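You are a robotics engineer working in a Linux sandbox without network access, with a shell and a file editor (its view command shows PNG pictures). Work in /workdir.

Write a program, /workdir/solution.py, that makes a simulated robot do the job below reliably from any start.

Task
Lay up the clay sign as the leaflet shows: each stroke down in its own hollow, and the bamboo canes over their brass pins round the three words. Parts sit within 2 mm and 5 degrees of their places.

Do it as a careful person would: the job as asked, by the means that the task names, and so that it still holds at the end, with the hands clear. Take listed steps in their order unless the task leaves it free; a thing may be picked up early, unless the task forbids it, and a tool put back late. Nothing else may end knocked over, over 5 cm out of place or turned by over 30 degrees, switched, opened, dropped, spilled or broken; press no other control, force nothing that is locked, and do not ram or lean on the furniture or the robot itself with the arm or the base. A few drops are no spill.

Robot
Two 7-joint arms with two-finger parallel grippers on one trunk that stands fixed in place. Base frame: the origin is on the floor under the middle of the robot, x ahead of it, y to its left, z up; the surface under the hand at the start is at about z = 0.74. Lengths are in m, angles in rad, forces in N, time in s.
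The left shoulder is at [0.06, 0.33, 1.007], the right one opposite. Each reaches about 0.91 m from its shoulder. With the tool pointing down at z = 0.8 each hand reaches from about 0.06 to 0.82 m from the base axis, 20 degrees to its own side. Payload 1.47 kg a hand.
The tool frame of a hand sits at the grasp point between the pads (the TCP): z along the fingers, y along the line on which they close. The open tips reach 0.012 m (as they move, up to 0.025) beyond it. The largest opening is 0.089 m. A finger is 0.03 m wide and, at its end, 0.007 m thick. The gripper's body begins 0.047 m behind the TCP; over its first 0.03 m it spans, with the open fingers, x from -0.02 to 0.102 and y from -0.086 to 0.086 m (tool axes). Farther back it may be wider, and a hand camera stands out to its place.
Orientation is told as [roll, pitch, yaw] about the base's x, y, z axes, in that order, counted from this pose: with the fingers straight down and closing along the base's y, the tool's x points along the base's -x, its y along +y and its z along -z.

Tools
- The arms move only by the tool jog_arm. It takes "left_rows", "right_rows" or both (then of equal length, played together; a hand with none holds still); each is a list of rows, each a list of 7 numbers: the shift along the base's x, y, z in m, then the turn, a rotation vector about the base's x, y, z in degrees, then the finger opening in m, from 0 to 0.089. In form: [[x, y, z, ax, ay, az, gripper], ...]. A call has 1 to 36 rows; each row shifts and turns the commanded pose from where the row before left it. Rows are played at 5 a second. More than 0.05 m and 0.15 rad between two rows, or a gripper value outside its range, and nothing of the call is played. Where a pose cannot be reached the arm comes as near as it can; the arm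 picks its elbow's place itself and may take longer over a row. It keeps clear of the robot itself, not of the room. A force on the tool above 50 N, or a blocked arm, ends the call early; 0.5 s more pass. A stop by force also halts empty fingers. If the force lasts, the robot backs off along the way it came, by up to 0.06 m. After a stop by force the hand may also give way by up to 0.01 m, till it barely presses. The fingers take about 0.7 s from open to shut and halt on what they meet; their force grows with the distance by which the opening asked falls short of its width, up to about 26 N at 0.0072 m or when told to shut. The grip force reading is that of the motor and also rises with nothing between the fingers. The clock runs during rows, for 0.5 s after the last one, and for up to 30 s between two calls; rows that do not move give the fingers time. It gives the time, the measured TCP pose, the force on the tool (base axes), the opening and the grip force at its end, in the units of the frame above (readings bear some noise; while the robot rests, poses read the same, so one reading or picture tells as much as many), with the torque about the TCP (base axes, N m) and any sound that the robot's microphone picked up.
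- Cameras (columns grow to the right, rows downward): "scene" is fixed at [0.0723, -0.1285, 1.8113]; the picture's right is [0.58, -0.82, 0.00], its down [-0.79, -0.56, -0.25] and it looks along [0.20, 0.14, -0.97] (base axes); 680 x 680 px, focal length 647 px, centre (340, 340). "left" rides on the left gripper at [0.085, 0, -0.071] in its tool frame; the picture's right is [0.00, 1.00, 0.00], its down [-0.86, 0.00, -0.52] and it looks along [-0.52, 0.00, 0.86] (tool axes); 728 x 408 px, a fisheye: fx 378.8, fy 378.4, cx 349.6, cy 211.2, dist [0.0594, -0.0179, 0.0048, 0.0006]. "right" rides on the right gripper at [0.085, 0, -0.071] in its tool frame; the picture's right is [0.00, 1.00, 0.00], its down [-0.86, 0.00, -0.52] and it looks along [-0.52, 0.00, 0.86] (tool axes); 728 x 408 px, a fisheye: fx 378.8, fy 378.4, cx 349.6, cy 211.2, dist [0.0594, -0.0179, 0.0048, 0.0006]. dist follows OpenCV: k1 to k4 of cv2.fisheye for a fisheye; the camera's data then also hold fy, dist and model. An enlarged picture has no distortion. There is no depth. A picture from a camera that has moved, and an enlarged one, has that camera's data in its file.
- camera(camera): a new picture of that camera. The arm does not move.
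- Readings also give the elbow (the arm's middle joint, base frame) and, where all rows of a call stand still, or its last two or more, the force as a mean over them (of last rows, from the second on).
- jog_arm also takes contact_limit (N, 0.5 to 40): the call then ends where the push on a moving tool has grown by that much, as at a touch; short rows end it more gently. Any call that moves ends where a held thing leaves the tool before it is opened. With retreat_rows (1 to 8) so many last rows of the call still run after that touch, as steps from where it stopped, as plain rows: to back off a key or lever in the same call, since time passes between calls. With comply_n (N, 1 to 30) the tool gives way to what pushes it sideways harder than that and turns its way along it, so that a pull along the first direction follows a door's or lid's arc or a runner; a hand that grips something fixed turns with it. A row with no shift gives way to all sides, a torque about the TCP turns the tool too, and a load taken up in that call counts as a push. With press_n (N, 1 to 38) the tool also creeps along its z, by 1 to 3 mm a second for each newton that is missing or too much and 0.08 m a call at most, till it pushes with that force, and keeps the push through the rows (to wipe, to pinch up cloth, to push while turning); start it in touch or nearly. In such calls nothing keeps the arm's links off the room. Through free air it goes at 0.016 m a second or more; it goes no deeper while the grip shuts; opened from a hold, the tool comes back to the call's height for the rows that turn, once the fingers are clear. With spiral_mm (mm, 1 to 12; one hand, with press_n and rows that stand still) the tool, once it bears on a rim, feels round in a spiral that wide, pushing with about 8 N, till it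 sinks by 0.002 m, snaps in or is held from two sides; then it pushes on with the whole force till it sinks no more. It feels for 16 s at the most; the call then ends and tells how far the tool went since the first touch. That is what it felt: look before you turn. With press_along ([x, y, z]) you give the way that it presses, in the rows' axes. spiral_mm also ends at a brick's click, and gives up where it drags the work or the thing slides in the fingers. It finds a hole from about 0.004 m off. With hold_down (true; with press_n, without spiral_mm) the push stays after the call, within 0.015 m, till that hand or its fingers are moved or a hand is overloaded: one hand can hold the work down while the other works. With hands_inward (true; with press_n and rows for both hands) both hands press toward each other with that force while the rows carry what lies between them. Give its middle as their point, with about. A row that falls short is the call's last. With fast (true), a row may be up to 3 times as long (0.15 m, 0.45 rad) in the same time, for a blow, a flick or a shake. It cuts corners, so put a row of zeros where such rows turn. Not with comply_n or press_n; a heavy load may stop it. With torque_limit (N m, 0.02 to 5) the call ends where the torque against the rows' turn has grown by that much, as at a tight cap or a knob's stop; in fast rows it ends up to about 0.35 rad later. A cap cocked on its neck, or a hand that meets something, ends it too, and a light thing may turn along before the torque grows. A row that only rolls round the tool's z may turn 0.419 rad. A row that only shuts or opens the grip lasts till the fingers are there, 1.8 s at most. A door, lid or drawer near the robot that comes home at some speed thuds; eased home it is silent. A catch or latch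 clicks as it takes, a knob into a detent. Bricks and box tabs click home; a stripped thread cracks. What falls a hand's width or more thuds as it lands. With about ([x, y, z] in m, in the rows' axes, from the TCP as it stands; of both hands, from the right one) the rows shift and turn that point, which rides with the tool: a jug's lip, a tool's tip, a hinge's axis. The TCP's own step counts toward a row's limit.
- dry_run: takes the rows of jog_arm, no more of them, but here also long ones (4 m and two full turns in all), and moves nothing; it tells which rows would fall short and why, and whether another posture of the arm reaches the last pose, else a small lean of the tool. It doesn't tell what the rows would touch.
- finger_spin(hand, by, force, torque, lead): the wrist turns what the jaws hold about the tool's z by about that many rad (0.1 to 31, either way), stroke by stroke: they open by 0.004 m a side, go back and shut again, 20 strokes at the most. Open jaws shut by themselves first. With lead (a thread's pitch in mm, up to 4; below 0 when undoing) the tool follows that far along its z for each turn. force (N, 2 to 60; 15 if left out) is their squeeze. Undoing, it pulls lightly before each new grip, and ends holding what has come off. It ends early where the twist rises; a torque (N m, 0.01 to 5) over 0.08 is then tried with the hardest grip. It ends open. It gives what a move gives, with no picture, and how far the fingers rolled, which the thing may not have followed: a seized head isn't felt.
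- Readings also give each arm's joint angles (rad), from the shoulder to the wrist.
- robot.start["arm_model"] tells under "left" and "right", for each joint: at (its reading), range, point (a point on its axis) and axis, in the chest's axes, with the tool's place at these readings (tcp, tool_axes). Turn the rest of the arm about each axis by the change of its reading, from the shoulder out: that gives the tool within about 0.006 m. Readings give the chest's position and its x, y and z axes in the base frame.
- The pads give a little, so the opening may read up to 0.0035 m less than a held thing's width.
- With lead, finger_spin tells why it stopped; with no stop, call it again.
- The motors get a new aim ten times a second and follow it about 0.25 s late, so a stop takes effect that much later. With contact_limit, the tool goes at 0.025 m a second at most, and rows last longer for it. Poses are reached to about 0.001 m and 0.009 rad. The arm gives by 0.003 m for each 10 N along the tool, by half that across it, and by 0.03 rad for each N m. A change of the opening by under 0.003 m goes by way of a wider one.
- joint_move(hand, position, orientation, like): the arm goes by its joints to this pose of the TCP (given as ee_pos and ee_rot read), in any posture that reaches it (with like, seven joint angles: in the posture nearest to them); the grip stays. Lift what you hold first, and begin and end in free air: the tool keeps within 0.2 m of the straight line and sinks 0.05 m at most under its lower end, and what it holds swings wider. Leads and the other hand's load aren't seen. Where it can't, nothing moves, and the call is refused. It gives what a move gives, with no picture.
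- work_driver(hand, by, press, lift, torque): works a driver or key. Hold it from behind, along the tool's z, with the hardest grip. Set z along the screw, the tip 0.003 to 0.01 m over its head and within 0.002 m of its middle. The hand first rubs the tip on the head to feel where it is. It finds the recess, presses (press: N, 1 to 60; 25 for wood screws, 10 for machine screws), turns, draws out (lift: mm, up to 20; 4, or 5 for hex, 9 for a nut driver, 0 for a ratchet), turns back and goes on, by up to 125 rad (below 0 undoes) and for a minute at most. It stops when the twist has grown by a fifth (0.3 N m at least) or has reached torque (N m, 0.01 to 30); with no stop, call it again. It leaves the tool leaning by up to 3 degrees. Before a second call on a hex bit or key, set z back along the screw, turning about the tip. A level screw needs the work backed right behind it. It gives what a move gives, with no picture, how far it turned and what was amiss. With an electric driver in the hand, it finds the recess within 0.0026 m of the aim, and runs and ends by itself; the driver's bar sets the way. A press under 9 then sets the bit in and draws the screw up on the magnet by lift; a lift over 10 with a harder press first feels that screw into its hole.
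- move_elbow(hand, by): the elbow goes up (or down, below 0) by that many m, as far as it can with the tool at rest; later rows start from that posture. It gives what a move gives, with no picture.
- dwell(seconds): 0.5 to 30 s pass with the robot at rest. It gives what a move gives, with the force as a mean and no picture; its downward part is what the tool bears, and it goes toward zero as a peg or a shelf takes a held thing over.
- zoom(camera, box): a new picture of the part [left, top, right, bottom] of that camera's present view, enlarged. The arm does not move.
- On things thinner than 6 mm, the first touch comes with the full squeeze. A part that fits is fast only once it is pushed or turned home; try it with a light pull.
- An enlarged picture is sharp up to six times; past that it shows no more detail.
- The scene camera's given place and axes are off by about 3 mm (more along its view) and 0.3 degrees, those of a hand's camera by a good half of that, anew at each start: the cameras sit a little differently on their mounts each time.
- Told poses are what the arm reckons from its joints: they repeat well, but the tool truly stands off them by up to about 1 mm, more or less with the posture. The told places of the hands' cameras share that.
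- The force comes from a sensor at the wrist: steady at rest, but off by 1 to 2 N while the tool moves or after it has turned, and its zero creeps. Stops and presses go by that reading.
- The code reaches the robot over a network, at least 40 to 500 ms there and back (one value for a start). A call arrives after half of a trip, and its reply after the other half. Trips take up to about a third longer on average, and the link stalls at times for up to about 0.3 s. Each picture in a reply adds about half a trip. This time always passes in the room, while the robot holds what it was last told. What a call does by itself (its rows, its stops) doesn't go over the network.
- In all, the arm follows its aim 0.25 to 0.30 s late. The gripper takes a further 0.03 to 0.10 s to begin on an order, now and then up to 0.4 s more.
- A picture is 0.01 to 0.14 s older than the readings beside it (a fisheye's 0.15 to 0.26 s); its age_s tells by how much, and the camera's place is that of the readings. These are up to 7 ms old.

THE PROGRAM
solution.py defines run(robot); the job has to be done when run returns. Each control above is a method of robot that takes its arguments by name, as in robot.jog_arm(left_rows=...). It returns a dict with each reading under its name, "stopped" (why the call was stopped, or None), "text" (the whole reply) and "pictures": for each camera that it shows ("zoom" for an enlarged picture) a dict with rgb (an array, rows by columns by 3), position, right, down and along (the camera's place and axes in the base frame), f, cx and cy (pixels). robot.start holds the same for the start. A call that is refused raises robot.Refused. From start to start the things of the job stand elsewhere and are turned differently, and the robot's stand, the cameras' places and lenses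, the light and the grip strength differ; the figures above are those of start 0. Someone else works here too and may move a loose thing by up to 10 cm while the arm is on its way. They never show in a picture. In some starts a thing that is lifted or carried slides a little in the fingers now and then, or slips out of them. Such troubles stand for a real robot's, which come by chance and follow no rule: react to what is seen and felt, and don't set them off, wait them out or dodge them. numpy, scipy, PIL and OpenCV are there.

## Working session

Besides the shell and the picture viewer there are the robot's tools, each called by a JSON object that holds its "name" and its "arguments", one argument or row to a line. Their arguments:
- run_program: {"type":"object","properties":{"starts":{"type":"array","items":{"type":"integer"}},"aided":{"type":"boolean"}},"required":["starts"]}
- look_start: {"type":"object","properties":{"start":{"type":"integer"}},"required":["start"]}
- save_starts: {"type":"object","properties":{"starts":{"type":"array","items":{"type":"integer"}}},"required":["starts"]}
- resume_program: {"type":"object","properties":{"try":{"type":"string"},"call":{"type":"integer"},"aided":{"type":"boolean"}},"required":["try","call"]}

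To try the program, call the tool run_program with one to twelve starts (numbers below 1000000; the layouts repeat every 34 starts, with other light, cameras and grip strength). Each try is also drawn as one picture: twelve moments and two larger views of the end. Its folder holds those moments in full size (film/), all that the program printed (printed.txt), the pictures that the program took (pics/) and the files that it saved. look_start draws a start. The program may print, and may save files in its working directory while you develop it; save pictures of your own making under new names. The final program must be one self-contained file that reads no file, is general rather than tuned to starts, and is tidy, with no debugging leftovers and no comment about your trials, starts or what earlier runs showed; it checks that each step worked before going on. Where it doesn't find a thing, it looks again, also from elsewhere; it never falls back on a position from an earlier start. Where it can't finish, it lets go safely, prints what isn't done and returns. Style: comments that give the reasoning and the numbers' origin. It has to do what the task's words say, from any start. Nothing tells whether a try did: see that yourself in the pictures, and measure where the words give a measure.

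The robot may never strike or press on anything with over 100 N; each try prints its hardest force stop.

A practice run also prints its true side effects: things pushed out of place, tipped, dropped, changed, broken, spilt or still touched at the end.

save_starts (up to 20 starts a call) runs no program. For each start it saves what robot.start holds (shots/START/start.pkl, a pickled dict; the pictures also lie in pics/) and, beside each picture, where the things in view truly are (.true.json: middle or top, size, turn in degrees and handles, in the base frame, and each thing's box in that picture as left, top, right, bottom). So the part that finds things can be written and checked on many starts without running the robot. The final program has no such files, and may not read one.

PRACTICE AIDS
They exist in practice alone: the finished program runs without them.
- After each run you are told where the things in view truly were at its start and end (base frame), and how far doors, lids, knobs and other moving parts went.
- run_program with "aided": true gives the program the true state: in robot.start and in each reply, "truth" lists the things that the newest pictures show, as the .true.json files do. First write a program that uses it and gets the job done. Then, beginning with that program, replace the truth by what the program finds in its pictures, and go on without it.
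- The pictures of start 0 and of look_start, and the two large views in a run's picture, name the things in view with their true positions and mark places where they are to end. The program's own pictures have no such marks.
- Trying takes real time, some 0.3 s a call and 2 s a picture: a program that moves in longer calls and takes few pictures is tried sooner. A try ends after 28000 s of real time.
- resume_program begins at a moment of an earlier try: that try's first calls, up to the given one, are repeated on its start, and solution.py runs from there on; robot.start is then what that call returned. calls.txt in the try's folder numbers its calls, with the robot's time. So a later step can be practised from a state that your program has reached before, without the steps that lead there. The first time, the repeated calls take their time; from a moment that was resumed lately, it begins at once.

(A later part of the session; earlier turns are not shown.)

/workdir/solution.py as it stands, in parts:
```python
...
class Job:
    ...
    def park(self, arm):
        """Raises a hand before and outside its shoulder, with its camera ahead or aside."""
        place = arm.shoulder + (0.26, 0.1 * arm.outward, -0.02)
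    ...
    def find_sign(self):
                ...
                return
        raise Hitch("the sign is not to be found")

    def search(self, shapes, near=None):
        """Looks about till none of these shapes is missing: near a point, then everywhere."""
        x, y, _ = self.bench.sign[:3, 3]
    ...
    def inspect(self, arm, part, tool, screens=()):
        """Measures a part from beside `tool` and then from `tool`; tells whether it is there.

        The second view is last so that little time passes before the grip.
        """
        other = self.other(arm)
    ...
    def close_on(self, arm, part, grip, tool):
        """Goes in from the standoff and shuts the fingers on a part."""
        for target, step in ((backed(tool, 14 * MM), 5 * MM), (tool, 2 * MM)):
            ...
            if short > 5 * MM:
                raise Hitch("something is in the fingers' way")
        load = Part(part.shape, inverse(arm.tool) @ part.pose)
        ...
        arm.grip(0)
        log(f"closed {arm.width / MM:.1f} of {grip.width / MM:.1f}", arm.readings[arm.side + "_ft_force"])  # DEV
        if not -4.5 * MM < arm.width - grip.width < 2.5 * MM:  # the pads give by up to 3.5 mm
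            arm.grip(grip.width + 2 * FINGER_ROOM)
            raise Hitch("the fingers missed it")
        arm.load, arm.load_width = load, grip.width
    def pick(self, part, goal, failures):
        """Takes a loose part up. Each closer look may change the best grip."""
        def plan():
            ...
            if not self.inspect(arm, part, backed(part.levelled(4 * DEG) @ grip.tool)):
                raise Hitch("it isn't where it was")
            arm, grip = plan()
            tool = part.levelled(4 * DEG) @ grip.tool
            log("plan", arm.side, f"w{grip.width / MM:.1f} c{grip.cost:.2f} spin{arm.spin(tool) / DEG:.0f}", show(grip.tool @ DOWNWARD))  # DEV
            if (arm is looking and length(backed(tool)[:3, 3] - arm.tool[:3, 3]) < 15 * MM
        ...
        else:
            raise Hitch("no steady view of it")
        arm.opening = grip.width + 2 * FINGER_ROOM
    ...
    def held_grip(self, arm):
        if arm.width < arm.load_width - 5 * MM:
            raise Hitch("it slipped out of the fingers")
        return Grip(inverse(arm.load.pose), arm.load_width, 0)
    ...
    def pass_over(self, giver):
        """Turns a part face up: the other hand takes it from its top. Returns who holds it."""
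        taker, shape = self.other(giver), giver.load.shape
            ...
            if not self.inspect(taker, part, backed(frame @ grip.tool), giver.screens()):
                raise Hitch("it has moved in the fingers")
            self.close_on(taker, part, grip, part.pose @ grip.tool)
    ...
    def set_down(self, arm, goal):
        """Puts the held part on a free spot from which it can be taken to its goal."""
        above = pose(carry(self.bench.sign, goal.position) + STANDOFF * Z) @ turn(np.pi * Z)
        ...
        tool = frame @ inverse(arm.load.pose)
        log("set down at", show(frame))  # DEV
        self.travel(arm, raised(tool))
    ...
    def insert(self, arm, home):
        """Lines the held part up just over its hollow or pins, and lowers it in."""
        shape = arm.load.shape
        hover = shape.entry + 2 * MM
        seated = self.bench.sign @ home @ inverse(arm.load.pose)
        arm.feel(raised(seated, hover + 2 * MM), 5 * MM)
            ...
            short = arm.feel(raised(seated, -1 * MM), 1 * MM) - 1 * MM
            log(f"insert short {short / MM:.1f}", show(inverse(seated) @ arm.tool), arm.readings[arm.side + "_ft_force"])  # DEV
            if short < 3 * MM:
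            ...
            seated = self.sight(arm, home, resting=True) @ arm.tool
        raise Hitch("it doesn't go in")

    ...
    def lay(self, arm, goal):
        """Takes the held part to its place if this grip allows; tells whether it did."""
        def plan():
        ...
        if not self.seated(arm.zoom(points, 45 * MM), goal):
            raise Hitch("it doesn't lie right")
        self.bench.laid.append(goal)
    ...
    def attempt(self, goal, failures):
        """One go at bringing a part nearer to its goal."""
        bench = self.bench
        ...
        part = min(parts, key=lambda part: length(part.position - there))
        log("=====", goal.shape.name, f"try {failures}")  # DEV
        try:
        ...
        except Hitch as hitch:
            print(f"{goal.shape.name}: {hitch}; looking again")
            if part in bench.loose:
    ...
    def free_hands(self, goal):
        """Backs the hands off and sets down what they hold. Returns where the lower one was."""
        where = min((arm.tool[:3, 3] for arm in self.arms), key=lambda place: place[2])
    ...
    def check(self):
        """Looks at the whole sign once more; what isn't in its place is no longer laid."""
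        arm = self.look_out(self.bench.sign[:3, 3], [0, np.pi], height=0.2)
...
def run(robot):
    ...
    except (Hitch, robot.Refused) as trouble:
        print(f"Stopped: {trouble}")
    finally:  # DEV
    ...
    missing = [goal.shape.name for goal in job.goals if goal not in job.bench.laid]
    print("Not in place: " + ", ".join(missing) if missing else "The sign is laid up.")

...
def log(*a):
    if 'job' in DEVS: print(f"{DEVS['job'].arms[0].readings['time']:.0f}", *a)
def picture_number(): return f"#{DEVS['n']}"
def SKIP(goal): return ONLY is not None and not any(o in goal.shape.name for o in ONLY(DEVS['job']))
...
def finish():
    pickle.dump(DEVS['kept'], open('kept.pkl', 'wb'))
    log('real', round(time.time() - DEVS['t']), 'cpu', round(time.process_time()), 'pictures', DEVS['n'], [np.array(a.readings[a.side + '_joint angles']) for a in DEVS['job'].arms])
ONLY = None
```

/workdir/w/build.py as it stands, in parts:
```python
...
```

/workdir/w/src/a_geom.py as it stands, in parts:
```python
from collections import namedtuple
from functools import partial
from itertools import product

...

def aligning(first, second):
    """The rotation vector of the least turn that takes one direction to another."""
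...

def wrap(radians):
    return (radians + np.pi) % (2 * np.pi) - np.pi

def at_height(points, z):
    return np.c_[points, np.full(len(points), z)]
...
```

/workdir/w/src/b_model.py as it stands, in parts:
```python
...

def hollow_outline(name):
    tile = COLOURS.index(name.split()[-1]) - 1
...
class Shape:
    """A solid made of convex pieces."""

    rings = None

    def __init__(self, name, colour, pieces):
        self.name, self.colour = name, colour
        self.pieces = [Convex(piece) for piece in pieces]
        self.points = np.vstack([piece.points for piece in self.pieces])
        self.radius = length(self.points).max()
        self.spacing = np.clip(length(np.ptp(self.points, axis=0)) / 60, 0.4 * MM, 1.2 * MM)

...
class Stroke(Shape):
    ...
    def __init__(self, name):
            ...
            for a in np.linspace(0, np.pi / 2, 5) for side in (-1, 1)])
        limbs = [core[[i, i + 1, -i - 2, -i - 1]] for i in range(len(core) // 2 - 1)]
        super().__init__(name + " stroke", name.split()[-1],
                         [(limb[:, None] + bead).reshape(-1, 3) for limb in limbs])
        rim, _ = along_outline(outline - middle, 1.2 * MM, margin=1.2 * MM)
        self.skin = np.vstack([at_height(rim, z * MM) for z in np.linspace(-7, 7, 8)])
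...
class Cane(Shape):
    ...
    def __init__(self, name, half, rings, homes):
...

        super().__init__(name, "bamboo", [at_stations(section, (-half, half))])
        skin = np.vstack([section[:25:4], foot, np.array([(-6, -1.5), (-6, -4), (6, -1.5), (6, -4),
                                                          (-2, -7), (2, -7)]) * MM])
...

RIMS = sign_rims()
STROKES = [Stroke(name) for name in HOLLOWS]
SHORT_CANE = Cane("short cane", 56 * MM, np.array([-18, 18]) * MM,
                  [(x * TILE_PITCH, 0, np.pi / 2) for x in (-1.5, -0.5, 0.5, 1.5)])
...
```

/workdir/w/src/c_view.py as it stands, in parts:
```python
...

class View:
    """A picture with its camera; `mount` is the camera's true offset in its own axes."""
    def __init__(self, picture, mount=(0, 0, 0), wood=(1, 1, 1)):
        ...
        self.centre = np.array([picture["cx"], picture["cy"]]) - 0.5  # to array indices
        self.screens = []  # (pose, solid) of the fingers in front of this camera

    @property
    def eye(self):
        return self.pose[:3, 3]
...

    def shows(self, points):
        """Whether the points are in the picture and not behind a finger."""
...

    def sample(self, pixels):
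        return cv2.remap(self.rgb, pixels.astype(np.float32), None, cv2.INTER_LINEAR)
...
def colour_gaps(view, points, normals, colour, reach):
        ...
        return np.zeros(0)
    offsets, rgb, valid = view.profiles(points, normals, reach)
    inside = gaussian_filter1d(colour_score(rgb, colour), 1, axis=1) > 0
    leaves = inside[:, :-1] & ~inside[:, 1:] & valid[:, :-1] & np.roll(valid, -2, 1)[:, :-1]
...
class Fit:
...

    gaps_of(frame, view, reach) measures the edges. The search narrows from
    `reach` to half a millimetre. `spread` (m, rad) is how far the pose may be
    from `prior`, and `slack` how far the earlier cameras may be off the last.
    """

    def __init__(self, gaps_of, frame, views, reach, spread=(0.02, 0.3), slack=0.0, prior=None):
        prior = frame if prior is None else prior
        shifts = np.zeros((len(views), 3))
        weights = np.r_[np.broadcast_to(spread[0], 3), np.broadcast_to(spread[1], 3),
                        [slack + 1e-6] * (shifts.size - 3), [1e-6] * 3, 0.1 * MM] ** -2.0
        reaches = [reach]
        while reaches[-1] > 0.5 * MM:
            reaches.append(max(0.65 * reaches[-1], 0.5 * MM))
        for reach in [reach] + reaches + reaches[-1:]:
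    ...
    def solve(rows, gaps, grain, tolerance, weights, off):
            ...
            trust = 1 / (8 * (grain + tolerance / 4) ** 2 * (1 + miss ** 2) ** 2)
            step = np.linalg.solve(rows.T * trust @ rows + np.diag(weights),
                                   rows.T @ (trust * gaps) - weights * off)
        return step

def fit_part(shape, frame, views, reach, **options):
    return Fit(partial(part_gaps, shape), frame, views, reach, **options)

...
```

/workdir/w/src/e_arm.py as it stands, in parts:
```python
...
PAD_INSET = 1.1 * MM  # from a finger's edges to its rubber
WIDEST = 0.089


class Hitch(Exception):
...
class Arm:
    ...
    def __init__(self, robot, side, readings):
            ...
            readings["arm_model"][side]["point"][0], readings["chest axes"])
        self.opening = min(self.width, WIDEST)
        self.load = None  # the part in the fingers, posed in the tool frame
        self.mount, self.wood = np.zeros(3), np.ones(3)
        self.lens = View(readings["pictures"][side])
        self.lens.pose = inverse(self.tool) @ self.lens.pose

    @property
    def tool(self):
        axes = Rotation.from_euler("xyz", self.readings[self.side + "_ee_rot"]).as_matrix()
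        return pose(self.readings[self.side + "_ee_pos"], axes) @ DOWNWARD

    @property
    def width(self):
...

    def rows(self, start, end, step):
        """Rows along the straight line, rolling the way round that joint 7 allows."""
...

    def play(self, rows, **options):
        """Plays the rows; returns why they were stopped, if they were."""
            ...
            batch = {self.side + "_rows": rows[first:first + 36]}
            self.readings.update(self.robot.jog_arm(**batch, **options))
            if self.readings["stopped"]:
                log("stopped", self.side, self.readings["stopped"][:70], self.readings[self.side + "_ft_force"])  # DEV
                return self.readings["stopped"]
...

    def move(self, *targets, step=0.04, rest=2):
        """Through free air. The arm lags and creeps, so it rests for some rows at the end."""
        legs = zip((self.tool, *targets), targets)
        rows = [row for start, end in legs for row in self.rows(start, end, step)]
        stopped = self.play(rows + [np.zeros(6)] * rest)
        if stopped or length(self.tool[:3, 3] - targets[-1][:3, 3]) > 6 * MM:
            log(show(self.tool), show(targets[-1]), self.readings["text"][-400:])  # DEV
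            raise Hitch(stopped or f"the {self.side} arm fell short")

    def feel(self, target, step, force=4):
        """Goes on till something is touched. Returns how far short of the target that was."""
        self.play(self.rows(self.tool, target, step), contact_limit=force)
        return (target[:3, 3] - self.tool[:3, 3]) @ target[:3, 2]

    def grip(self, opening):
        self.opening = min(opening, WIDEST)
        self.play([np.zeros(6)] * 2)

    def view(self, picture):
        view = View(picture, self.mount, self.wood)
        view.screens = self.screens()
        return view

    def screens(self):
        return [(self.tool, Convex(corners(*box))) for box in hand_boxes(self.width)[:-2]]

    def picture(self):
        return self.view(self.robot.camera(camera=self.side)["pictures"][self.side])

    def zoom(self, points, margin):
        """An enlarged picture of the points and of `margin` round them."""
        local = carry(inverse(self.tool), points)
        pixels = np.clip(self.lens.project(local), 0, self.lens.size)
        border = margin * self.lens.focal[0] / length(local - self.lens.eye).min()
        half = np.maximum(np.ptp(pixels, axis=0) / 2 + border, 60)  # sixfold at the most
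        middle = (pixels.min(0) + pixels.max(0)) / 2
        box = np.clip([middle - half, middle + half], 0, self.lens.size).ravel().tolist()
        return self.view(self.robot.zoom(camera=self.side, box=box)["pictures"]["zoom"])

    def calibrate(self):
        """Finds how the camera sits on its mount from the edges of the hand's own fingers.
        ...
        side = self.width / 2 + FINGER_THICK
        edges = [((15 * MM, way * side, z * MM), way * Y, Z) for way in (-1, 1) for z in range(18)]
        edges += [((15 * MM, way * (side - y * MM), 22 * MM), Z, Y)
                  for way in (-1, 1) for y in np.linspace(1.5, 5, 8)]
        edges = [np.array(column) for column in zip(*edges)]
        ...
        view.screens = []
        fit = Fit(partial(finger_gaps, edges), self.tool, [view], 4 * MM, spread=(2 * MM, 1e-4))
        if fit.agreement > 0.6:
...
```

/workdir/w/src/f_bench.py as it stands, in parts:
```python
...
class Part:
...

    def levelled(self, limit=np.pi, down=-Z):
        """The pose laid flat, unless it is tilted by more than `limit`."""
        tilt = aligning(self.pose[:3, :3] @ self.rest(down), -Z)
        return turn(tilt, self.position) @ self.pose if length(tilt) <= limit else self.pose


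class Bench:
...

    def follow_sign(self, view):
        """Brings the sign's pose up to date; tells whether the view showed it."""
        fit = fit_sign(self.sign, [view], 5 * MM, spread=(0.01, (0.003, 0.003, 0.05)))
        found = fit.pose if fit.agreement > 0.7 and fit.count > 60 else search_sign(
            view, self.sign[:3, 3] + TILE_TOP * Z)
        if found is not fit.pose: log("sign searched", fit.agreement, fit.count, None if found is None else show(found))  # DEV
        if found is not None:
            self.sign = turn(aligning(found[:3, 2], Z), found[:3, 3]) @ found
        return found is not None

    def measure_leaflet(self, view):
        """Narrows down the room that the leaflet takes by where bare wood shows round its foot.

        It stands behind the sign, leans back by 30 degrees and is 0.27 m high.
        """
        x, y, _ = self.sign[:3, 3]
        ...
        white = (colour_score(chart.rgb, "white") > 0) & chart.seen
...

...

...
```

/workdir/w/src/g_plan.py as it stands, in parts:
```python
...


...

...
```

```bash
cd /workdir/w && cp -r src src_v1 && cat > ed.py <<'E'
def sub(f,a,b):
    f='/workdir/w/'+(f if '.' in f else 'src/'+[x for x in __import__('os').listdir('/workdir/w/src') if x.startswith(f+'_')][0])
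    s=open(f).read()
    assert s.count(a)==1,(f,s.count(a),a)
    open(f,'w').write(s.replace(a,b))
def between(f,a,z,b):
    """replace from a up to (not including) z"""
    f='/workdir/w/'+(f if '.' in f else 'src/'+[x for x in __import__('os').listdir('/workdir/w/src') if x.startswith(f+'_')][0])
    s=open(f).read()
    assert s.count(a)==1,(f,s.count(a),a)
    i=s.index(a);j=s.index(z,i+1) if z else len(s)
    open(f,'w').write(s[:i]+b+s[j:])
E
cat > e1.py <<'E'
from ed import *
between('a','def wrap(','def at_height','')
sub('a','''def aligning(''','''def level_gap(first, second, points):
    """How far apart, at the most and heights aside, two frames put the same points."""
    return length((carry(first, points) - carry(second, points))[:, :2]).max()


def aligning(''')
sub('a','from collections import namedtuple\n','from collections import namedtuple\nfrom copy import copy\n')
sub('b','''    """A solid made of convex pieces."""
''','''    """A solid made of convex pieces; its shells are coarser and 1.5 mm larger."""
''')
sub('b','''    def __init__(self, name, colour, pieces):
        self.name, self.colour = name, colour
        self.pieces = [Convex(piece) for piece in pieces]
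''','''    def __init__(self, name, colour, pieces, plans):
        self.name, self.colour = name, colour
        self.pieces = [Convex(piece) for piece in pieces]
        self.shells = [prism(plan, -8 * MM, 8 * MM) for plan in plans]
''')
sub('b','''def hollow_outline(''','''def prism(plan, low, high):
    return Convex(np.vstack([at_height(plan, low), at_height(plan, high)]))


def hollow_outline(''')
sub('b','''        limbs = [core[[i, i + 1, -i - 2, -i - 1]] for i in range(len(core) // 2 - 1)]
        super().__init__(name + " stroke", name.split()[-1],
                         [(limb[:, None] + bead).reshape(-1, 3) for limb in limbs])
''','''        limbs = [[i, i + 1, -i - 2, -i - 1] for i in range(len(core) // 2 - 1)]
        super().__init__(name + " stroke", name.split()[-1],
                         [(core[limb, None] + bead).reshape(-1, 3) for limb in limbs],
                         [inset(outline - middle, -1.5 * MM)[limb] for limb in limbs])
''')
sub('b','''[at_stations(section, (-half, half))])
''','''[at_stations(section, (-half, half))],
                         [rectangle(np.array([half, CANE_RADIUS]) + 1.5 * MM)])
''')
sub('b','RIMS = sign_rims()\n','''RIMS = sign_rims()
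TILES = prism(rectangle((TILE_PITCH + TILE_HALF, TILE_HALF)), -5 * MM, TILE_TOP + 1 * MM)
''')
sub('c','''        self.screens = []  # (pose, solid) of the fingers in front of this camera
''','''        self.screens = []
''')
sub('c','''class View:''','''# A solid that spoils the sight lines that meet it within `depth` times their length.
Screen = namedtuple("Screen", "pose solid depth", defaults=[1])


class View:''')
between('c','    def shows(','    def sample','''    def behind(self, screens):
        view = copy(self)
        view.screens = self.screens + list(screens)
        return view

    def shows(self, points):
        """Whether the points are in the picture and not screened."""
        seen = self.holds(self.project(points))
        for frame, solid, depth in self.screens:
            back = inverse(frame)
            seen &= solid.entry(carry(back, self.eye), carry(back, points)) >= depth
        return seen

''')
between('c','    gaps_of(frame, view, reach) measures','        reaches = [reach]','''    gaps_of(frame, view, reach) measures the edges. The search narrows from
    `reach` to half a millimetre. `spread` (m, rad; along and about `axes`) is how
    far the pose may be from `prior`, and `slack` how far the earlier cameras may
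    be off the last.
    """

    def __init__(self, gaps_of, prior, views, reach, spread, slack=0.0, axes=np.eye(3)):
        frame, shifts = prior, np.zeros((len(views), 3))
        weights = np.diag(np.r_[np.broadcast_to(spread[0], 3), np.broadcast_to(spread[1], 3),
                                [slack] * (shifts.size - 3), [0] * 3, 0.06 * MM].clip(1e-6) ** -2)
        both = np.kron(np.eye(2), axes)
        weights[:6, :6] = both @ weights[:6, :6] @ both.T
''')
sub('c','''            step = np.linalg.solve(rows.T * trust @ rows + np.diag(weights),
                                   rows.T @ (trust * gaps) - weights * off)''','''            step = np.linalg.solve(rows.T * trust @ rows + weights,
                                   rows.T @ (trust * gaps) - weights @ off)''')
sub('c','''    offsets, rgb, valid = view.profiles(points, normals, reach)
    grey''','''    offsets, rgb, valid = view.profiles(points, normals, reach)
    grey''')

# arm
between('e','        self.opening = min(self.width, WIDEST)','    @property\n    def width','''        self.opening = min(self.width, WIDEST)
        self.load, self.load_width = None, 0  # the part in the fingers, posed in the tool frame
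        self.mount, self.wood = np.zeros(3), np.ones(3)
        self.read_tool()
        self.lens = View(readings["pictures"][side])
        self.lens.pose = inverse(self.tool) @ self.lens.pose

    def read_tool(self):
        axes = Rotation.from_euler("xyz", self.readings[self.side + "_ee_rot"]).as_matrix()
        self.tool = pose(self.readings[self.side + "_ee_pos"], axes) @ DOWNWARD

''')
sub('e','''**batch, **options))
''','''**batch, **options))
            self.read_tool()
''')
sub('e','''log("stopped", self.side, self.readings["stopped"][:70], self.readings[self.side + "_ft_force"])''','''if "as much as was asked" not in self.readings["stopped"]: log("STOPPED", self.side, self.readings["stopped"][:150])''')
between('e','    def rows(','    def play','''    def rows(self, targets, step):
        """Rows along straight lines, rolling the way round that joint 7 allows."""
        rows = []
        for start, end in zip([self.tool, *targets], targets):
            shift = end[:3, 3] - start[:3, 3]
            swing = turn_between(self.unspun(start), self.unspun(end))
            roll = self.spin(end) - self.spin(start)
            count = int(max(length(shift) / step, length(swing + roll * start[:3, 2]) / 0.14)) + 1
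            way = [turn(share * swing) @ start @ turn(share * roll * Z)
                   for share in np.linspace(0, 1, count + 1)]
            rows += [np.r_[shift / count, turn_between(*pair) / DEG] for pair in zip(way, way[1:])]
        return rows

''')
between('e','    def move(','    def zoom','''    def move(self, *targets, step=0.04, rest=2):
        """Through free air. The arm lags and creeps, so it rests for some rows at the end."""
        stopped = self.play(self.rows(targets, step) + [STILL] * rest)
        log_posture(self)  # DEV
        if stopped or length(self.tool[:3, 3] - targets[-1][:3, 3]) > 6 * MM:
            log(show(self.tool), show(targets[-1]), np.array(self.readings[self.side + "_joint angles"]))  # DEV
            raise Hitch(stopped or f"the {self.side} arm fell short")

    def feel(self, target, step, force=4):
        """Goes on till something is touched. Returns how far short of the target that was."""
        self.play(self.rows([target], step), contact_limit=force)
        return (target[:3, 3] - self.tool[:3, 3]) @ target[:3, 2]

    def settle(self, target):
        """Brings the load down to a pose more exactly than one move does.

        The joints stick by up to 1 mm, but alike each time they come the same way.
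        """
        sideways = unit(np.cross(Z, target[:3, 3] - self.shoulder))
        run_up = pose(2.5 * MM * sideways + 8 * MM * Z) @ target @ turn(DEG * Z)
        errs = []  # DEV
        for _ in range(5):
            rows = self.rows([run_up, pose(3 * MM * Z) @ target, target], 5 * MM) + [STILL]
            touched = self.play(rows, contact_limit=6)
            errs.append(level_gap(self.tool, target, self.load.points) / MM)  # DEV
            if touched or level_gap(self.tool, target, self.load.points) < self.load.shape.leeway:
                break
        log("settle", np.array(errs), "TOUCHED" if touched else "")  # DEV

    def grip(self, opening):
        self.opening = min(opening, WIDEST)
        self.play([STILL] * 2)

    def view(self, picture):
        self.tool = View(picture).pose @ inverse(self.lens.pose)  # the arm may have crept on
        return View(picture, self.mount, self.wood).behind(self.screens())

    def screens(self):
        return [Screen(self.tool, Convex(corners(low - 0.5 * MM, high + 0.5 * MM)))
                for low, high in hand_boxes(self.width)[:-2]]

    def picture(self):
        return self.view(self.robot.camera(camera=self.side)["pictures"][self.side])

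''')
sub('e','WIDEST = 0.089\n','WIDEST = 0.089\nSTILL = np.zeros(6)  # a row that doesn\'t move\n')
sub('e','''        edges = [((15 * MM, way * side, z * MM), way * Y, Z) for way in (-1, 1) for z in range(18)]
''','''        edges = [((15 * MM, way * side, z * MM), way * Y, Z)
                 for way in (-1, 1) for z in range(5, 20)]
''')
sub('e','spread=(2 * MM, 1e-4))','spread=(2 * MM, 0))')
sub('b','''        self.spacing = np.clip''','''        # How well it is lined up before it goes in: half its play, and 0.15 degrees.
        self.leeway = STROKE_PLAY / 2 + self.radius * 0.15 * DEG
        self.spacing = np.clip''')

# bench
sub('f','''    def levelled(self, limit=np.pi, down=-Z):
        """The pose laid flat, unless it is tilted by more than `limit`."""
        tilt = aligning(self.pose[:3, :3] @ self.rest(down), -Z)
        return turn(tilt, self.position) @ self.pose if length(tilt) <= limit else self.pose
''','''    def levelled(self, down=-Z):
        """The pose laid flat."""
        return turn(aligning(self.pose[:3, :3] @ self.rest(down), -Z), self.position) @ self.pose
''')
sub('f','''    def follow_sign(''','''    def screens(self, subject):
        """What can spoil a part's outline: what hides it, and its own colour behind it."""
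        near = KDTree(subject.points)
        return [Screen(pose(), self.leaflet), Screen(self.sign, TILES)] + [
            Screen(part.pose, shell, np.inf if part.shape.colour == subject.shape.colour else 1)
            for part in self.parts()
            if length(part.position - subject.position) > 4 * MM
            and near.query(part.points)[0].min() < 0.08 for shell in part.shape.shells]

    def follow_sign(''')
between('f','    def follow_sign(','    def unexplained','''    def follow_sign(self, view):
        """Brings the sign's pose up to date; tells whether it is about where it was."""
        fit = fit_sign(self.sign, [view], 4 * MM, spread=(3 * MM, (0, 0, 0.02)))
        self.last = fit  # DEV
        if fit.agreement > 0.7 and fit.count > 30:
            self.sign = fit.pose
        return self.sign is fit.pose

    def locate_sign(self, view):
        """The same, wherever in the view it is."""
        found = search_sign(view, np.array([0.5, 0, TABLE + SIGN_BASE + TILE_TOP]))
        if found is not None:
            self.sign = turn(aligning(found[:3, 2], Z), found[:3, 3]) @ found
            log("sign", show(self.sign))  # DEV
        return found is not None

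    def measure_leaflet(self, view):
        """Narrows down the room that the leaflet takes by where bare wood shows round its foot.

        It stands behind the sign, leans back by 30 degrees and is 0.27 m high.
        """
        x, y, _ = self.sign[:3, 3]
        front, right, left = self.leaflet_foot or (x + SIGN_HALF[1], y - 0.3, y + 0.3)
        chart = Chart(view, np.array([x + SIGN_HALF[1] + 0.06, y, TABLE]), (0.06, 0.3), 2 * MM)
        white = (colour_score(chart.rgb, "white") > 0) & chart.seen
        across = np.flatnonzero(white.sum(0) > 0.4 * np.maximum(chart.seen.sum(0), 100))
        if len(across) > 8:
            possible = (white | ~chart.seen)[:, across[4:9]].mean(1) > 0.5
            bare = np.flatnonzero(np.convolve(possible, np.ones(5), "same") == 0)
            middle = len(possible) // 2
            low = chart.place((across[0] - 2, bare[bare < middle].max(initial=-2) + 2))
            high = chart.place((0, bare[bare > middle].min(initial=2 * middle + 2) - 2))
            front, right, left = low[0], max(right, low[1]), min(left, high[1])
        self.leaflet_foot = front, right, left
        log("leaflet", (np.array(self.leaflet_foot) - (x, y, y)) / MM)  # DEV
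        self.leaflet = Convex(np.array([(front + back, side, TABLE + up) for side in (right, left)
                                        for back, up in ((0, 0), (0.15, 0.27), (0.25, 0))]))

''')
between('f','            scores.append((round','        if best_score < 1.75','''            part = Part(shape, fit.pose)
            part.face_up(self.sign[:3, 3])
            # From afar a bar on its side looks much like an upright one, which is likelier.
            score = fit.agreement + overlap + 0.1 * part.upright
            scores.append((round(score, 2), shape.name, round(fit.agreement, 2), round(angle(part.pose[:3, 2], Z) / DEG)))  # DEV
            if score > best_score:
                best, best_score = part, score
        keep("recognise", best, [view], points=points, colour=colour)  # DEV
''')
sub('f','best, best_score = None, 1.5  # right shapes get 1.6 to 2; buttons and print far less','best, best_score = None, 1.55  # right shapes get 1.7 or more; buttons and print less')
between('f','    def right_way_up(',None,'''    def notice(self, arm, view):
        """Brings the parts that a wide view shows up to date."""
        view = view.behind([Screen(pose(), self.leaflet)])
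        chart = Chart(view, np.r_[self.sign[:2, 3], self.board + 5 * MM], (0.45, 0.65), 1.5 * MM)
        self.forget_missing(chart)
        unseen = cv2.dilate(np.uint8(~chart.seen), chart.disc(3 * MM)) > 0
        for colour in COLOURS:
            for patch in self.unexplained(chart, colour):
                wanted = [shape for shape in SHAPES if shape.colour == colour and self.lacks(shape)]
                points = np.array([chart.place(cell[::-1]) for cell in np.argwhere(patch)])
                steep = angle(view.eye - points.mean(0), Z) < 45 * DEG
                if wanted and steep and not (patch & unseen).any():
                    part = self.recognise(arm.zoom(points, 15 * MM), points, colour)
                    if part and part.shape in wanted:
                        self.loose.append(part)
                        self.spread = np.vstack([self.spread, part.points])
                        log_part("found", part, quiet=True)  # DEV
''')
sub('f','''    def levelled(self''','''    def face_up(self, middle):
        """Takes the face-up one of look-alike poses; what rolled off the board faces outward."""
        up = Z + 0.5 * unit(self.position - middle)
        self.pose = max((self.pose @ twin for twin in self.shape.twins),
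                        key=lambda frame: round(frame[:3, 2] @ up, 3))

    def levelled(self''')

# plan
sub('g','RELEASE = 1.5 * MM ','RELEASE = 1.7 * MM ')
sub('g','''    lying = part.levelled(4 * DEG)  # a smaller tilt is within the error of the pictures
''','''    lying = part.pose
''')
E
python e1.py && cat > src/h_job.py <<'E'

# ---------------------------------------------------------------------------
# The job
# ---------------------------------------------------------------------------

LOOKOUT = 0.38  # height of the TCP over the table for wide views; it clears the leaflet
QUARTERS = np.arange(4) * np.pi / 2
TRIES = 10      # for each part; a detour or a second look counts as one


class Job:
    def __init__(self, robot):
        readings = dict(robot.start)
        self.arms = [Arm(robot, side, readings) for side in ("left", "right")]
        self.bench = Bench()
        self.goals = [Part(shape, home) for shape in SHAPES for home in shape.homes]

    def other(self, arm):
        return self.arms[arm is self.arms[0]]

    # Getting about

    def travel(self, arm, target, alone=True):
        """Goes to a pose in free air; low down, hand and load turn only well before the leaflet."""
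        if alone:
            self.park(self.other(arm))
        front, right, left = self.bench.leaflet_foot or (np.inf, 0, 0)
        sweep = length(arm.load.points[:, :2]).max() if arm.load else 0
        way = [target]
        if length(arm.tool[:3, 3] - target[:3, 3]) + 0.1 * length(
                turn_between(arm.tool, target)) > 0.04:
            way = [arm.tool.copy(), target.copy(), target]
            if min(stop[2, 3] for stop in way) > TABLE + 0.31:
                front = np.inf
            for stop in way[:2]:
                if stop[0, 3] > front:  # beside the leaflet: keep off its side as well
                    stop[1, 3] += 0.03 * np.sign(stop[1, 3] - (right + left) / 2)
                # Nearer than 0.3 m stand the arms' own columns.
                stop[0, 3] = max(min(stop[0, 3], front - max(0.06, sweep)), 0.3)
        arm.move(*way)

    def park(self, arm):
        """Raises a hand before and outside its shoulder, with its camera ahead or aside."""
        place = arm.shoulder + (0.26, 0.1 * arm.outward, -0.02)
        if length(arm.tool[:3, 3] - place) > 0.01:
            spin = np.clip(arm.spin(arm.tool), 0.5 * np.pi, 1.5 * np.pi)
            self.travel(arm, arm.unspun(pose(place) @ DOWNWARD) @ turn(spin * Z), alone=False)

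    def look_out(self, point, headings, height=LOOKOUT):
        """Brings the handiest camera over a point, facing one of the headings: (arm, view)."""
        options = []
        for arm, heading, back in product(self.arms, headings, np.arange(0, 0.5, 0.02)):
            # The camera is 85 mm behind the TCP and sees best 19 degrees ahead of itself.
            ahead = (height + 0.07) * np.tan(19 * DEG) - 0.085
            tool = pose((*point[:2], TABLE + height)) @ turn(heading * Z) @ pose(-ahead * X)
            tool = pose(back * unit((0.4, 0, TABLE + height) - tool[:3, 3])) @ tool @ DOWNWARD
            if not self.other(arm).load and feasible(self.bench, arm, arm.width, tool):
                options.append((20 * back + arm.effort(arm.tool, tool)
                                - 3 * arm.outward * tool[1, 3], (arm, tool)))
        if not options:
            raise Hitch("no camera can get there")
        arm, tool = min(options, key=lambda option: option[0])[1]
        if not arm.load:
            arm.opening = 10 * MM  # nearly shut, the fingers hide least
        self.travel(arm, tool)
        view = arm.picture()
        keep("wide", None, [view])  # DEV
        return arm, view

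    def aside(self, arm, tool):
        """A pose some 80 mm from `tool` for a second angle of view, or else `tool` itself."""
        other = self.other(arm)
        hand = carry(other.tool, hand_points(other.width))
        for x, y in ((-30, 80), (-30, -80), (30, 80), (30, -80), (-60, 0), (60, 0)):
            stop = tool @ pose((x * MM, y * MM, 0))
            stop = raised(stop, max(tool[2, 3] - stop[2, 3], 0))
            if (feasible(self.bench, arm, arm.opening, stop)
                    and hand_clearance(stop, arm.opening, hand) > 15 * MM):
                return stop
        return tool

    # Finding things

    def find_sign(self):
        """Looks for the sign where it last was, then all over the bench."""
        places = [] if self.bench.sign is None else [self.bench.sign[:2, 3]]
        for place in places + list(product((0.55, 0.35, 0.7), (0.1, -0.25, 0.4))):
            if self.bench.locate_sign(self.look_out(place, [0, np.pi])[1]):
                return
        raise Hitch("the sign is not to be found")

    def search(self, shapes, near=None):
        """Looks about till none of these shapes is missing: near a point, then everywhere."""
        x, y, _ = self.bench.sign[:3, 3]
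        lookouts = [] if near is None else [(near, QUARTERS)]
        # Before and on either side of the sign; then farther out, and from other sides.
        lookouts += [((x - 0.18, y), [np.pi])]
        lookouts += [((x + ahead, y + side * aside), [side * heading * DEG])
                     for ahead, aside, heading in ((0, 0.34, -90), (0, 0.15, 180), (-0.15, 0.4, 90),
                                                   (0.2, 0.36, 0), (-0.25, 0.15, -90),
                                                   (0.05, 0.48, 90))
                     for side in (1, -1)]
        for point, headings in lookouts:
            arm, view = self.look_out(point, headings)
            if not self.bench.follow_sign(view):
                self.bench.locate_sign(view)
            self.bench.notice(arm, view)
            log("lacks", [s.name for s in shapes if self.bench.lacks(s)][:4], picture_number())  # DEV
            if not any(map(self.bench.lacks, shapes)):
                return

    def inspect(self, arm, part, tool, giver=None):
        """Measures a part from beside `tool` and then from `tool`; tells whether it is there.

        The second view is last so that little time passes before the grip.
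        """
        screens = self.bench.screens(part) + (giver.screens() if giver else [])
        if giver:
            arm.move(self.aside(arm, tool))
        else:
            self.travel(arm, self.aside(arm, tool))
        views = [arm.zoom(part.points, 12 * MM).behind(screens)]
        arm.move(tool, rest=3)
        views.append(arm.zoom(part.points, 12 * MM).behind(screens))
        measure = partial(fit_part, part.shape, views=views, slack=0.3 * MM)
        fits = [measure(part.pose @ turn(roll * part.shape.chord), reach=6 * MM, spread=(0.01, 0.1))
                for roll in ([0] if giver else QUARTERS)]
        fit = min(fits, key=lambda fit: fit.misfit)
        free = fit  # DEV
        if not giver:  # unless the pictures speak against it, it lies flat
            flat = measure(Part(part.shape, fit.pose).levelled(), reach=1.5 * MM,
                           spread=(0.01, (0, 0, 0.1)))
            fit = flat if flat.misfit < fit.misfit + 1 else fit
        part.pose = fit.pose
        if not giver:
            part.face_up(self.bench.sign[:3, 3])
        log_part(f"inspect {fit.agreement:.2f} roll{fits.index(free)} free {free.misfit:.1f}/{angle(free.pose[:3, 2], Z) / DEG:.1f} flat {0 if giver else flat.misfit:.1f}", part)  # DEV
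        keep("inspect", part, views)  # DEV
        return fit.agreement > 0.65

    # Handling

    def close_on(self, arm, shape, grip, tool):
        """Goes in from the standoff and shuts the fingers on a part."""
        for target, step in ((backed(tool, 14 * MM), 5 * MM), (tool, 2 * MM)):
            if arm.feel(target, step) > 3.5 * MM:
                raise Hitch("something is in the fingers' way")
        arm.grip(0)
        log(f"closed {arm.width / MM:.1f} of {grip.width / MM:.1f}", show(inverse(tool) @ arm.tool))  # DEV
        if not -4.5 * MM < arm.width - grip.width < 2.5 * MM:  # the pads give by up to 3.5 mm
            arm.grip(max(arm.width, grip.width) + 2 * FINGER_ROOM)
            raise Hitch("the fingers missed it")
        # The pads centre and square the part, but keep the tool's error in their own plane.
        error = inverse(arm.tool) @ tool
        error = pose(error[:3, 3] * (1, 0, 1)) @ turn(turn_between(pose(), error) * Y)
        arm.load, arm.load_width = Part(shape, error @ inverse(grip.tool)), grip.width

    def pick(self, part, goal, failures):
        """Takes a loose part up. Each closer look may change the best grip."""
        def plan():
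            return plan_pick(self.bench, self.arms, part, goal, partial(
                np.random.default_rng(failures).uniform, 0, 0.4 * failures))

        arm, grip = plan()
        for _ in range(4):
            looking = arm
            arm.opening = grip.width + 2 * FINGER_ROOM
            if not self.inspect(arm, part, backed(part.pose @ grip.tool)):
                raise Hitch("it isn't where it was")
            arm, grip = plan()
            tool = part.pose @ grip.tool
            log("plan", arm.side, f"w{grip.width / MM:.1f} c{grip.cost:.2f} spin{arm.spin(tool) / DEG:.0f}", show(grip.tool @ DOWNWARD))  # DEV
            if (arm is looking and length(backed(tool)[:3, 3] - arm.tool[:3, 3]) < 15 * MM
                    and length(turn_between(arm.tool, tool)) < 8 * DEG):
                break
        else:
            raise Hitch("no steady view of it")
        arm.opening = grip.width + 2 * FINGER_ROOM
        self.close_on(arm, part.shape, grip, tool)
        self.bench.loose.remove(part)
        arm.move(raised(arm.tool), step=15 * MM, rest=0)
        return arm

    def held_grip(self, arm):
        if arm.width < arm.load_width - 5 * MM:
            raise Hitch("it slipped out of the fingers")
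        return Grip(inverse(arm.load.pose), arm.load_width, 0)

    def let_go(self, arm, room):
        arm.load = None
        arm.grip(arm.load_width + 2 * room)
        arm.move(backed(arm.tool, 12 * MM), backed(arm.tool), step=12 * MM, rest=0)

    def pass_over(self, giver):
        """Turns a part face up: the other hand takes it from its top. Returns who holds it."""
        taker, shape = self.other(giver), giver.load.shape
        _, grip, frame = plan_passing(self.bench, giver, taker, shape, self.held_grip(giver))
        if grip is None:
            return giver
        meeting = frame @ inverse(giver.load.pose)
        log("meeting", show(frame), show(grip.tool @ DOWNWARD), giver.spin(meeting) / DEG, taker.spin(frame @ grip.tool) / DEG)  # DEV
        giver.move(raised(giver.tool, max(meeting[2, 3] - giver.tool[2, 3], 0)), rest=0)
        self.travel(giver, meeting)
        taker.opening = grip.width + 2 * FINGER_ROOM
        self.travel(taker, backed(frame @ grip.tool, 3 * STANDOFF), alone=False)
        part = Part(shape, giver.tool @ giver.load.pose)
        try:
            if not self.inspect(taker, part, backed(frame @ grip.tool), giver):
                raise Hitch("it has moved in the fingers")
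            self.close_on(taker, shape, grip, part.pose @ grip.tool)
            self.let_go(giver, FINGER_ROOM)
        finally:
            empty = taker if giver.load else giver
            empty.move(backed(empty.tool, 2 * STANDOFF), rest=0)
        return taker

    def set_down(self, arm, goal):
        """Puts the held part on a free spot from which it can be taken to its goal."""
        above = pose(carry(self.bench.sign, goal.position) + STANDOFF * Z) @ turn(np.pi * Z)
        next_arms = [each for each in self.arms if each.reaches(above @ DOWNWARD)]
        frame = plan_spot(self.bench, arm, next_arms or self.arms)
        if frame is None:
            raise Hitch("there is no room to set it down")
        log("set down at", show(frame))  # DEV
        self.travel(arm, raised(frame @ inverse(arm.load.pose)))
        self.lower(arm)

    def lower(self, arm):
        """Lowers the held part till it touches, and lets go."""
        drop = carry(arm.tool, arm.load.points)[:, 2].min() - self.bench.board
        down = raised(arm.tool, -drop)
        if arm.feel(raised(down, 6 * MM), 5 * MM) < 3 * MM:
            arm.feel(raised(down, -10 * MM), 1.5 * MM, force=3)
        self.bench.loose.append(Part(arm.load.shape, arm.tool @ arm.load.pose))
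        self.let_go(arm, FINGER_ROOM)

    # Laying a part

    def sight(self, arm, home, resting=False):
        """The tool's pose that puts the held part in its home; None if the sign has moved.

        Part and sign are measured in one picture, so the errors of the arm and
        of the camera's mount cancel. One picture tells little about distance;
        that comes from how the part was gripped or, if it is resting, from the
        height of what it rests on, unless the picture clearly shows a slide.
        """
        self.held_grip(arm)
        shape, bench = arm.load.shape, self.bench
        view = arm.zoom(carry(arm.tool, [(15 * MM, 0, tip_reach(0))]), 60 * MM)
        if not bench.follow_sign(view):
            log("no sign", bench.last.agreement, bench.last.count, picture_number()); keep("sight", None, [view])  # DEV
            return None
        held = Part(shape, arm.tool @ arm.load.pose)
        if resting:  # a rounded edge or a pin's point lets it sink a little first
            foot = carry(inverse(bench.sign), held.points)[:, 2].min()
            level = np.clip(foot, shape.entry - 1.5 * MM, shape.entry + 0.3 * MM)
            held.pose = raised(held.pose, np.clip(level - foot, -4 * MM, 4 * MM))
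        view = view.behind(bench.screens(held)[:-1])
        measure = partial(fit_part, shape, held.pose, [view], axes=arm.tool[:3, :3])
        still = measure(reach=4 * MM, spread=((3 * MM, 0.3 * MM, 0), (0, 0, 0.02)))
        slid = measure(reach=10 * MM, spread=((6 * MM, 0.3 * MM, 3 * MM), (0, 0.03, 0.02)))
        fit = slid if slid.misfit < 0.7 * still.misfit - 1 else still
        log(f"sight s{bench.last.agreement:.2f}/{bench.last.count} p{fit.agreement:.2f}/{fit.count} {still.misfit:.1f} {slid.misfit:.1f}{' SLID' if fit is slid else ''} moved", moved(arm, fit.pose), "off", show(inverse(bench.sign @ home) @ fit.pose), picture_number())  # DEV
        keep("sight", Part(shape, fit.pose), [view], prior=held.pose)  # DEV
        arm.load.pose = inverse(arm.tool) @ fit.pose
        seated = bench.sign @ home @ inverse(arm.load.pose)
        if fit.agreement < 0.5 or angle(seated[:3, 2], -Z) > 8 * DEG:
            raise Hitch("it has shifted in the fingers")
        return seated

    def insert(self, arm, home):
        """Lines the held part up just over its hollow or pins, and lowers it in.

        Returns False if the sign has moved.
        """
        shape, failures = arm.load.shape, 0
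        hover = shape.entry + 3.5 * MM
        seated = self.sight(arm, home)
        for look in range(9):
            if seated is None:
                return False
            arm.settle(raised(seated, hover))
            seated = self.sight(arm, home)
            if seated is None or level_gap(arm.tool, seated, arm.load.points) > shape.leeway * (
                    1.2 + 0.3 * look):
                continue
            short = arm.feel(raised(seated, -2 * MM), 1.5 * MM, force=5) - 2 * MM
            log(f"insert short {short / MM:.1f}", show(inverse(seated) @ arm.tool))  # DEV
            if short > 3 * MM and failures:
                arm.play([STILL] * 2, press_n=8, spiral_mm=4)
                short = arm.tool[2, 3] - seated[2, 3]
                log(f"spiral short {short / MM:.1f}", show(inverse(seated) @ arm.tool), arm.readings["text"][-200:])  # DEV
            if short < 3 * MM:
                return True
            failures += 1
            if failures == 3:
                break
            seated = self.sight(arm, home, resting=True)
        raise Hitch("it doesn't go in")

    def in_place(self, view, goal):
        """Whether a view shows a part down in its place, no point of it 1.8 mm off.

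        The view is oblique, so a part that rides on a rim or pin seems far off.
        """
        there = Part(goal.shape, self.bench.sign @ goal.pose)
        view = view.behind(self.bench.screens(there))
        fit = fit_part(goal.shape, there.pose, [view], 3 * MM,
                       spread=((3 * MM, 3 * MM, 0), (0, 0, 3 * MM / goal.shape.radius)))
        gap = level_gap(there.pose, fit.pose, goal.shape.points)
        if gap > 1.3 * MM or fit.agreement < 0.7 or view.focal[0] > 500: log(f"in place? {goal.shape.name} p{fit.agreement:.2f}/{fit.count} gap {gap / MM:.1f}", picture_number())  # DEV
        keep("seated", Part(goal.shape, fit.pose), [view], prior=there.pose)  # DEV
        return fit.agreement > 0.5 and gap < 1.8 * MM

    def lay(self, arm, goal):
        """Takes the held part to its place if this grip allows; tells whether it did."""
        bench = self.bench
        for _ in range(3):
            held = Part(goal.shape, arm.tool @ arm.load.pose)
            home = plan_laying(bench, arm, held, goal, self.held_grip(arm))[1]
            if home is None:
                return False
            self.travel(arm, raised(bench.sign @ home @ inverse(arm.load.pose), 30 * MM))
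            if self.insert(arm, home):
                break
            arm.move(raised(arm.tool), rest=0)
            self.find_sign()
        else:
            raise Hitch("the sign can't be made out under it")
        self.let_go(arm, RELEASE)
        arm.move(self.aside(arm, arm.tool))
        view = arm.zoom(carry(bench.sign, goal.points), 30 * MM)
        if not (bench.follow_sign(view) and self.in_place(view, goal)):
            raise Hitch("it doesn't lie right")
        bench.laid.append(goal)
        return True

    # The whole

    def attempt(self, goal, failures):
        """One go at bringing a part nearer to its goal."""
        bench = self.bench
        there = carry(bench.sign, goal.position)
        parts = [part for part in bench.loose if part.shape is goal.shape]
        part = min(parts, key=lambda part: length(part.position - there))
        log("=====", goal.shape.name, f"try {failures}")  # DEV
        try:
            arm = self.pick(part, goal, failures)
        finally:
            if part in bench.loose:
                bench.loose.remove(part)
        if not part.upright:
            arm = self.pass_over(arm)
        if not self.lay(arm, goal):
            self.set_down(arm, goal)

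    def free_hands(self, goal):
        """Backs the hands off and sets down what they hold."""
        for arm in self.arms:
            low = self.bench.board + STANDOFF + 0.03 - arm.tool[2, 3]
            if low > 0:
                arm.play(arm.rows([backed(arm.tool, low)], 15 * MM))
            if arm.load and arm.width < arm.load_width - 5 * MM:
                arm.load = None
        for arm in self.arms:
            if arm.load:
                self.set_down(arm, goal)

    def bring(self, goal):
        """Tries to get one part into its place."""
        failures, lost_at = 0, None
        for _ in range(TRIES):
            try:
                self.free_hands(goal)
                if not any(part.shape is goal.shape for part in self.bench.loose):
                    self.search([goal.shape], near=lost_at)
                if not any(part.shape is goal.shape for part in self.bench.loose):
                    return
                self.attempt(goal, failures)
            except Hitch as hitch:
                print(f"{goal.shape.name}: {hitch}; looking again")
                lost_at = min((arm.tool[:3, 3] for arm in self.arms), key=lambda place: place[2])
                failures += 1
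            if goal in self.bench.laid:
                return

    def check(self):
        """Looks at the whole sign once more; what isn't in its place is no longer laid."""
        bench = self.bench
        arm, view = self.look_out(bench.sign[:3, 3], [0, np.pi], height=0.22)
        if not (bench.follow_sign(view) or bench.locate_sign(view)):
            raise Hitch("the sign can't be made out")
        view = arm.zoom(carry(bench.sign, at_height(rectangle(SIGN_HALF), 0)), 5 * MM)
        bench.follow_sign(view)
        bench.laid = [goal for goal in self.goals if (goal in bench.laid) and self.in_place(view, goal)]

    def work(self):
        for arm in self.arms:
            view = arm.picture()
            arm.wood = wood_colour(Chart(view, np.array([0.5, 0, TABLE]), 0.4, 4 * MM))
            arm.calibrate()
            if self.bench.sign is None:
                self.bench.locate_sign(arm.picture())
        if self.bench.sign is None:
            self.find_sign()
        self.bench.measure_leaflet(self.look_out(self.bench.sign[:3, 3] + 0.05 * X, [0])[1])
        self.search(SHAPES)
        for _ in range(3):
            for goal in self.goals:
                if SKIP(goal): continue  # DEV
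                if goal not in self.bench.laid:
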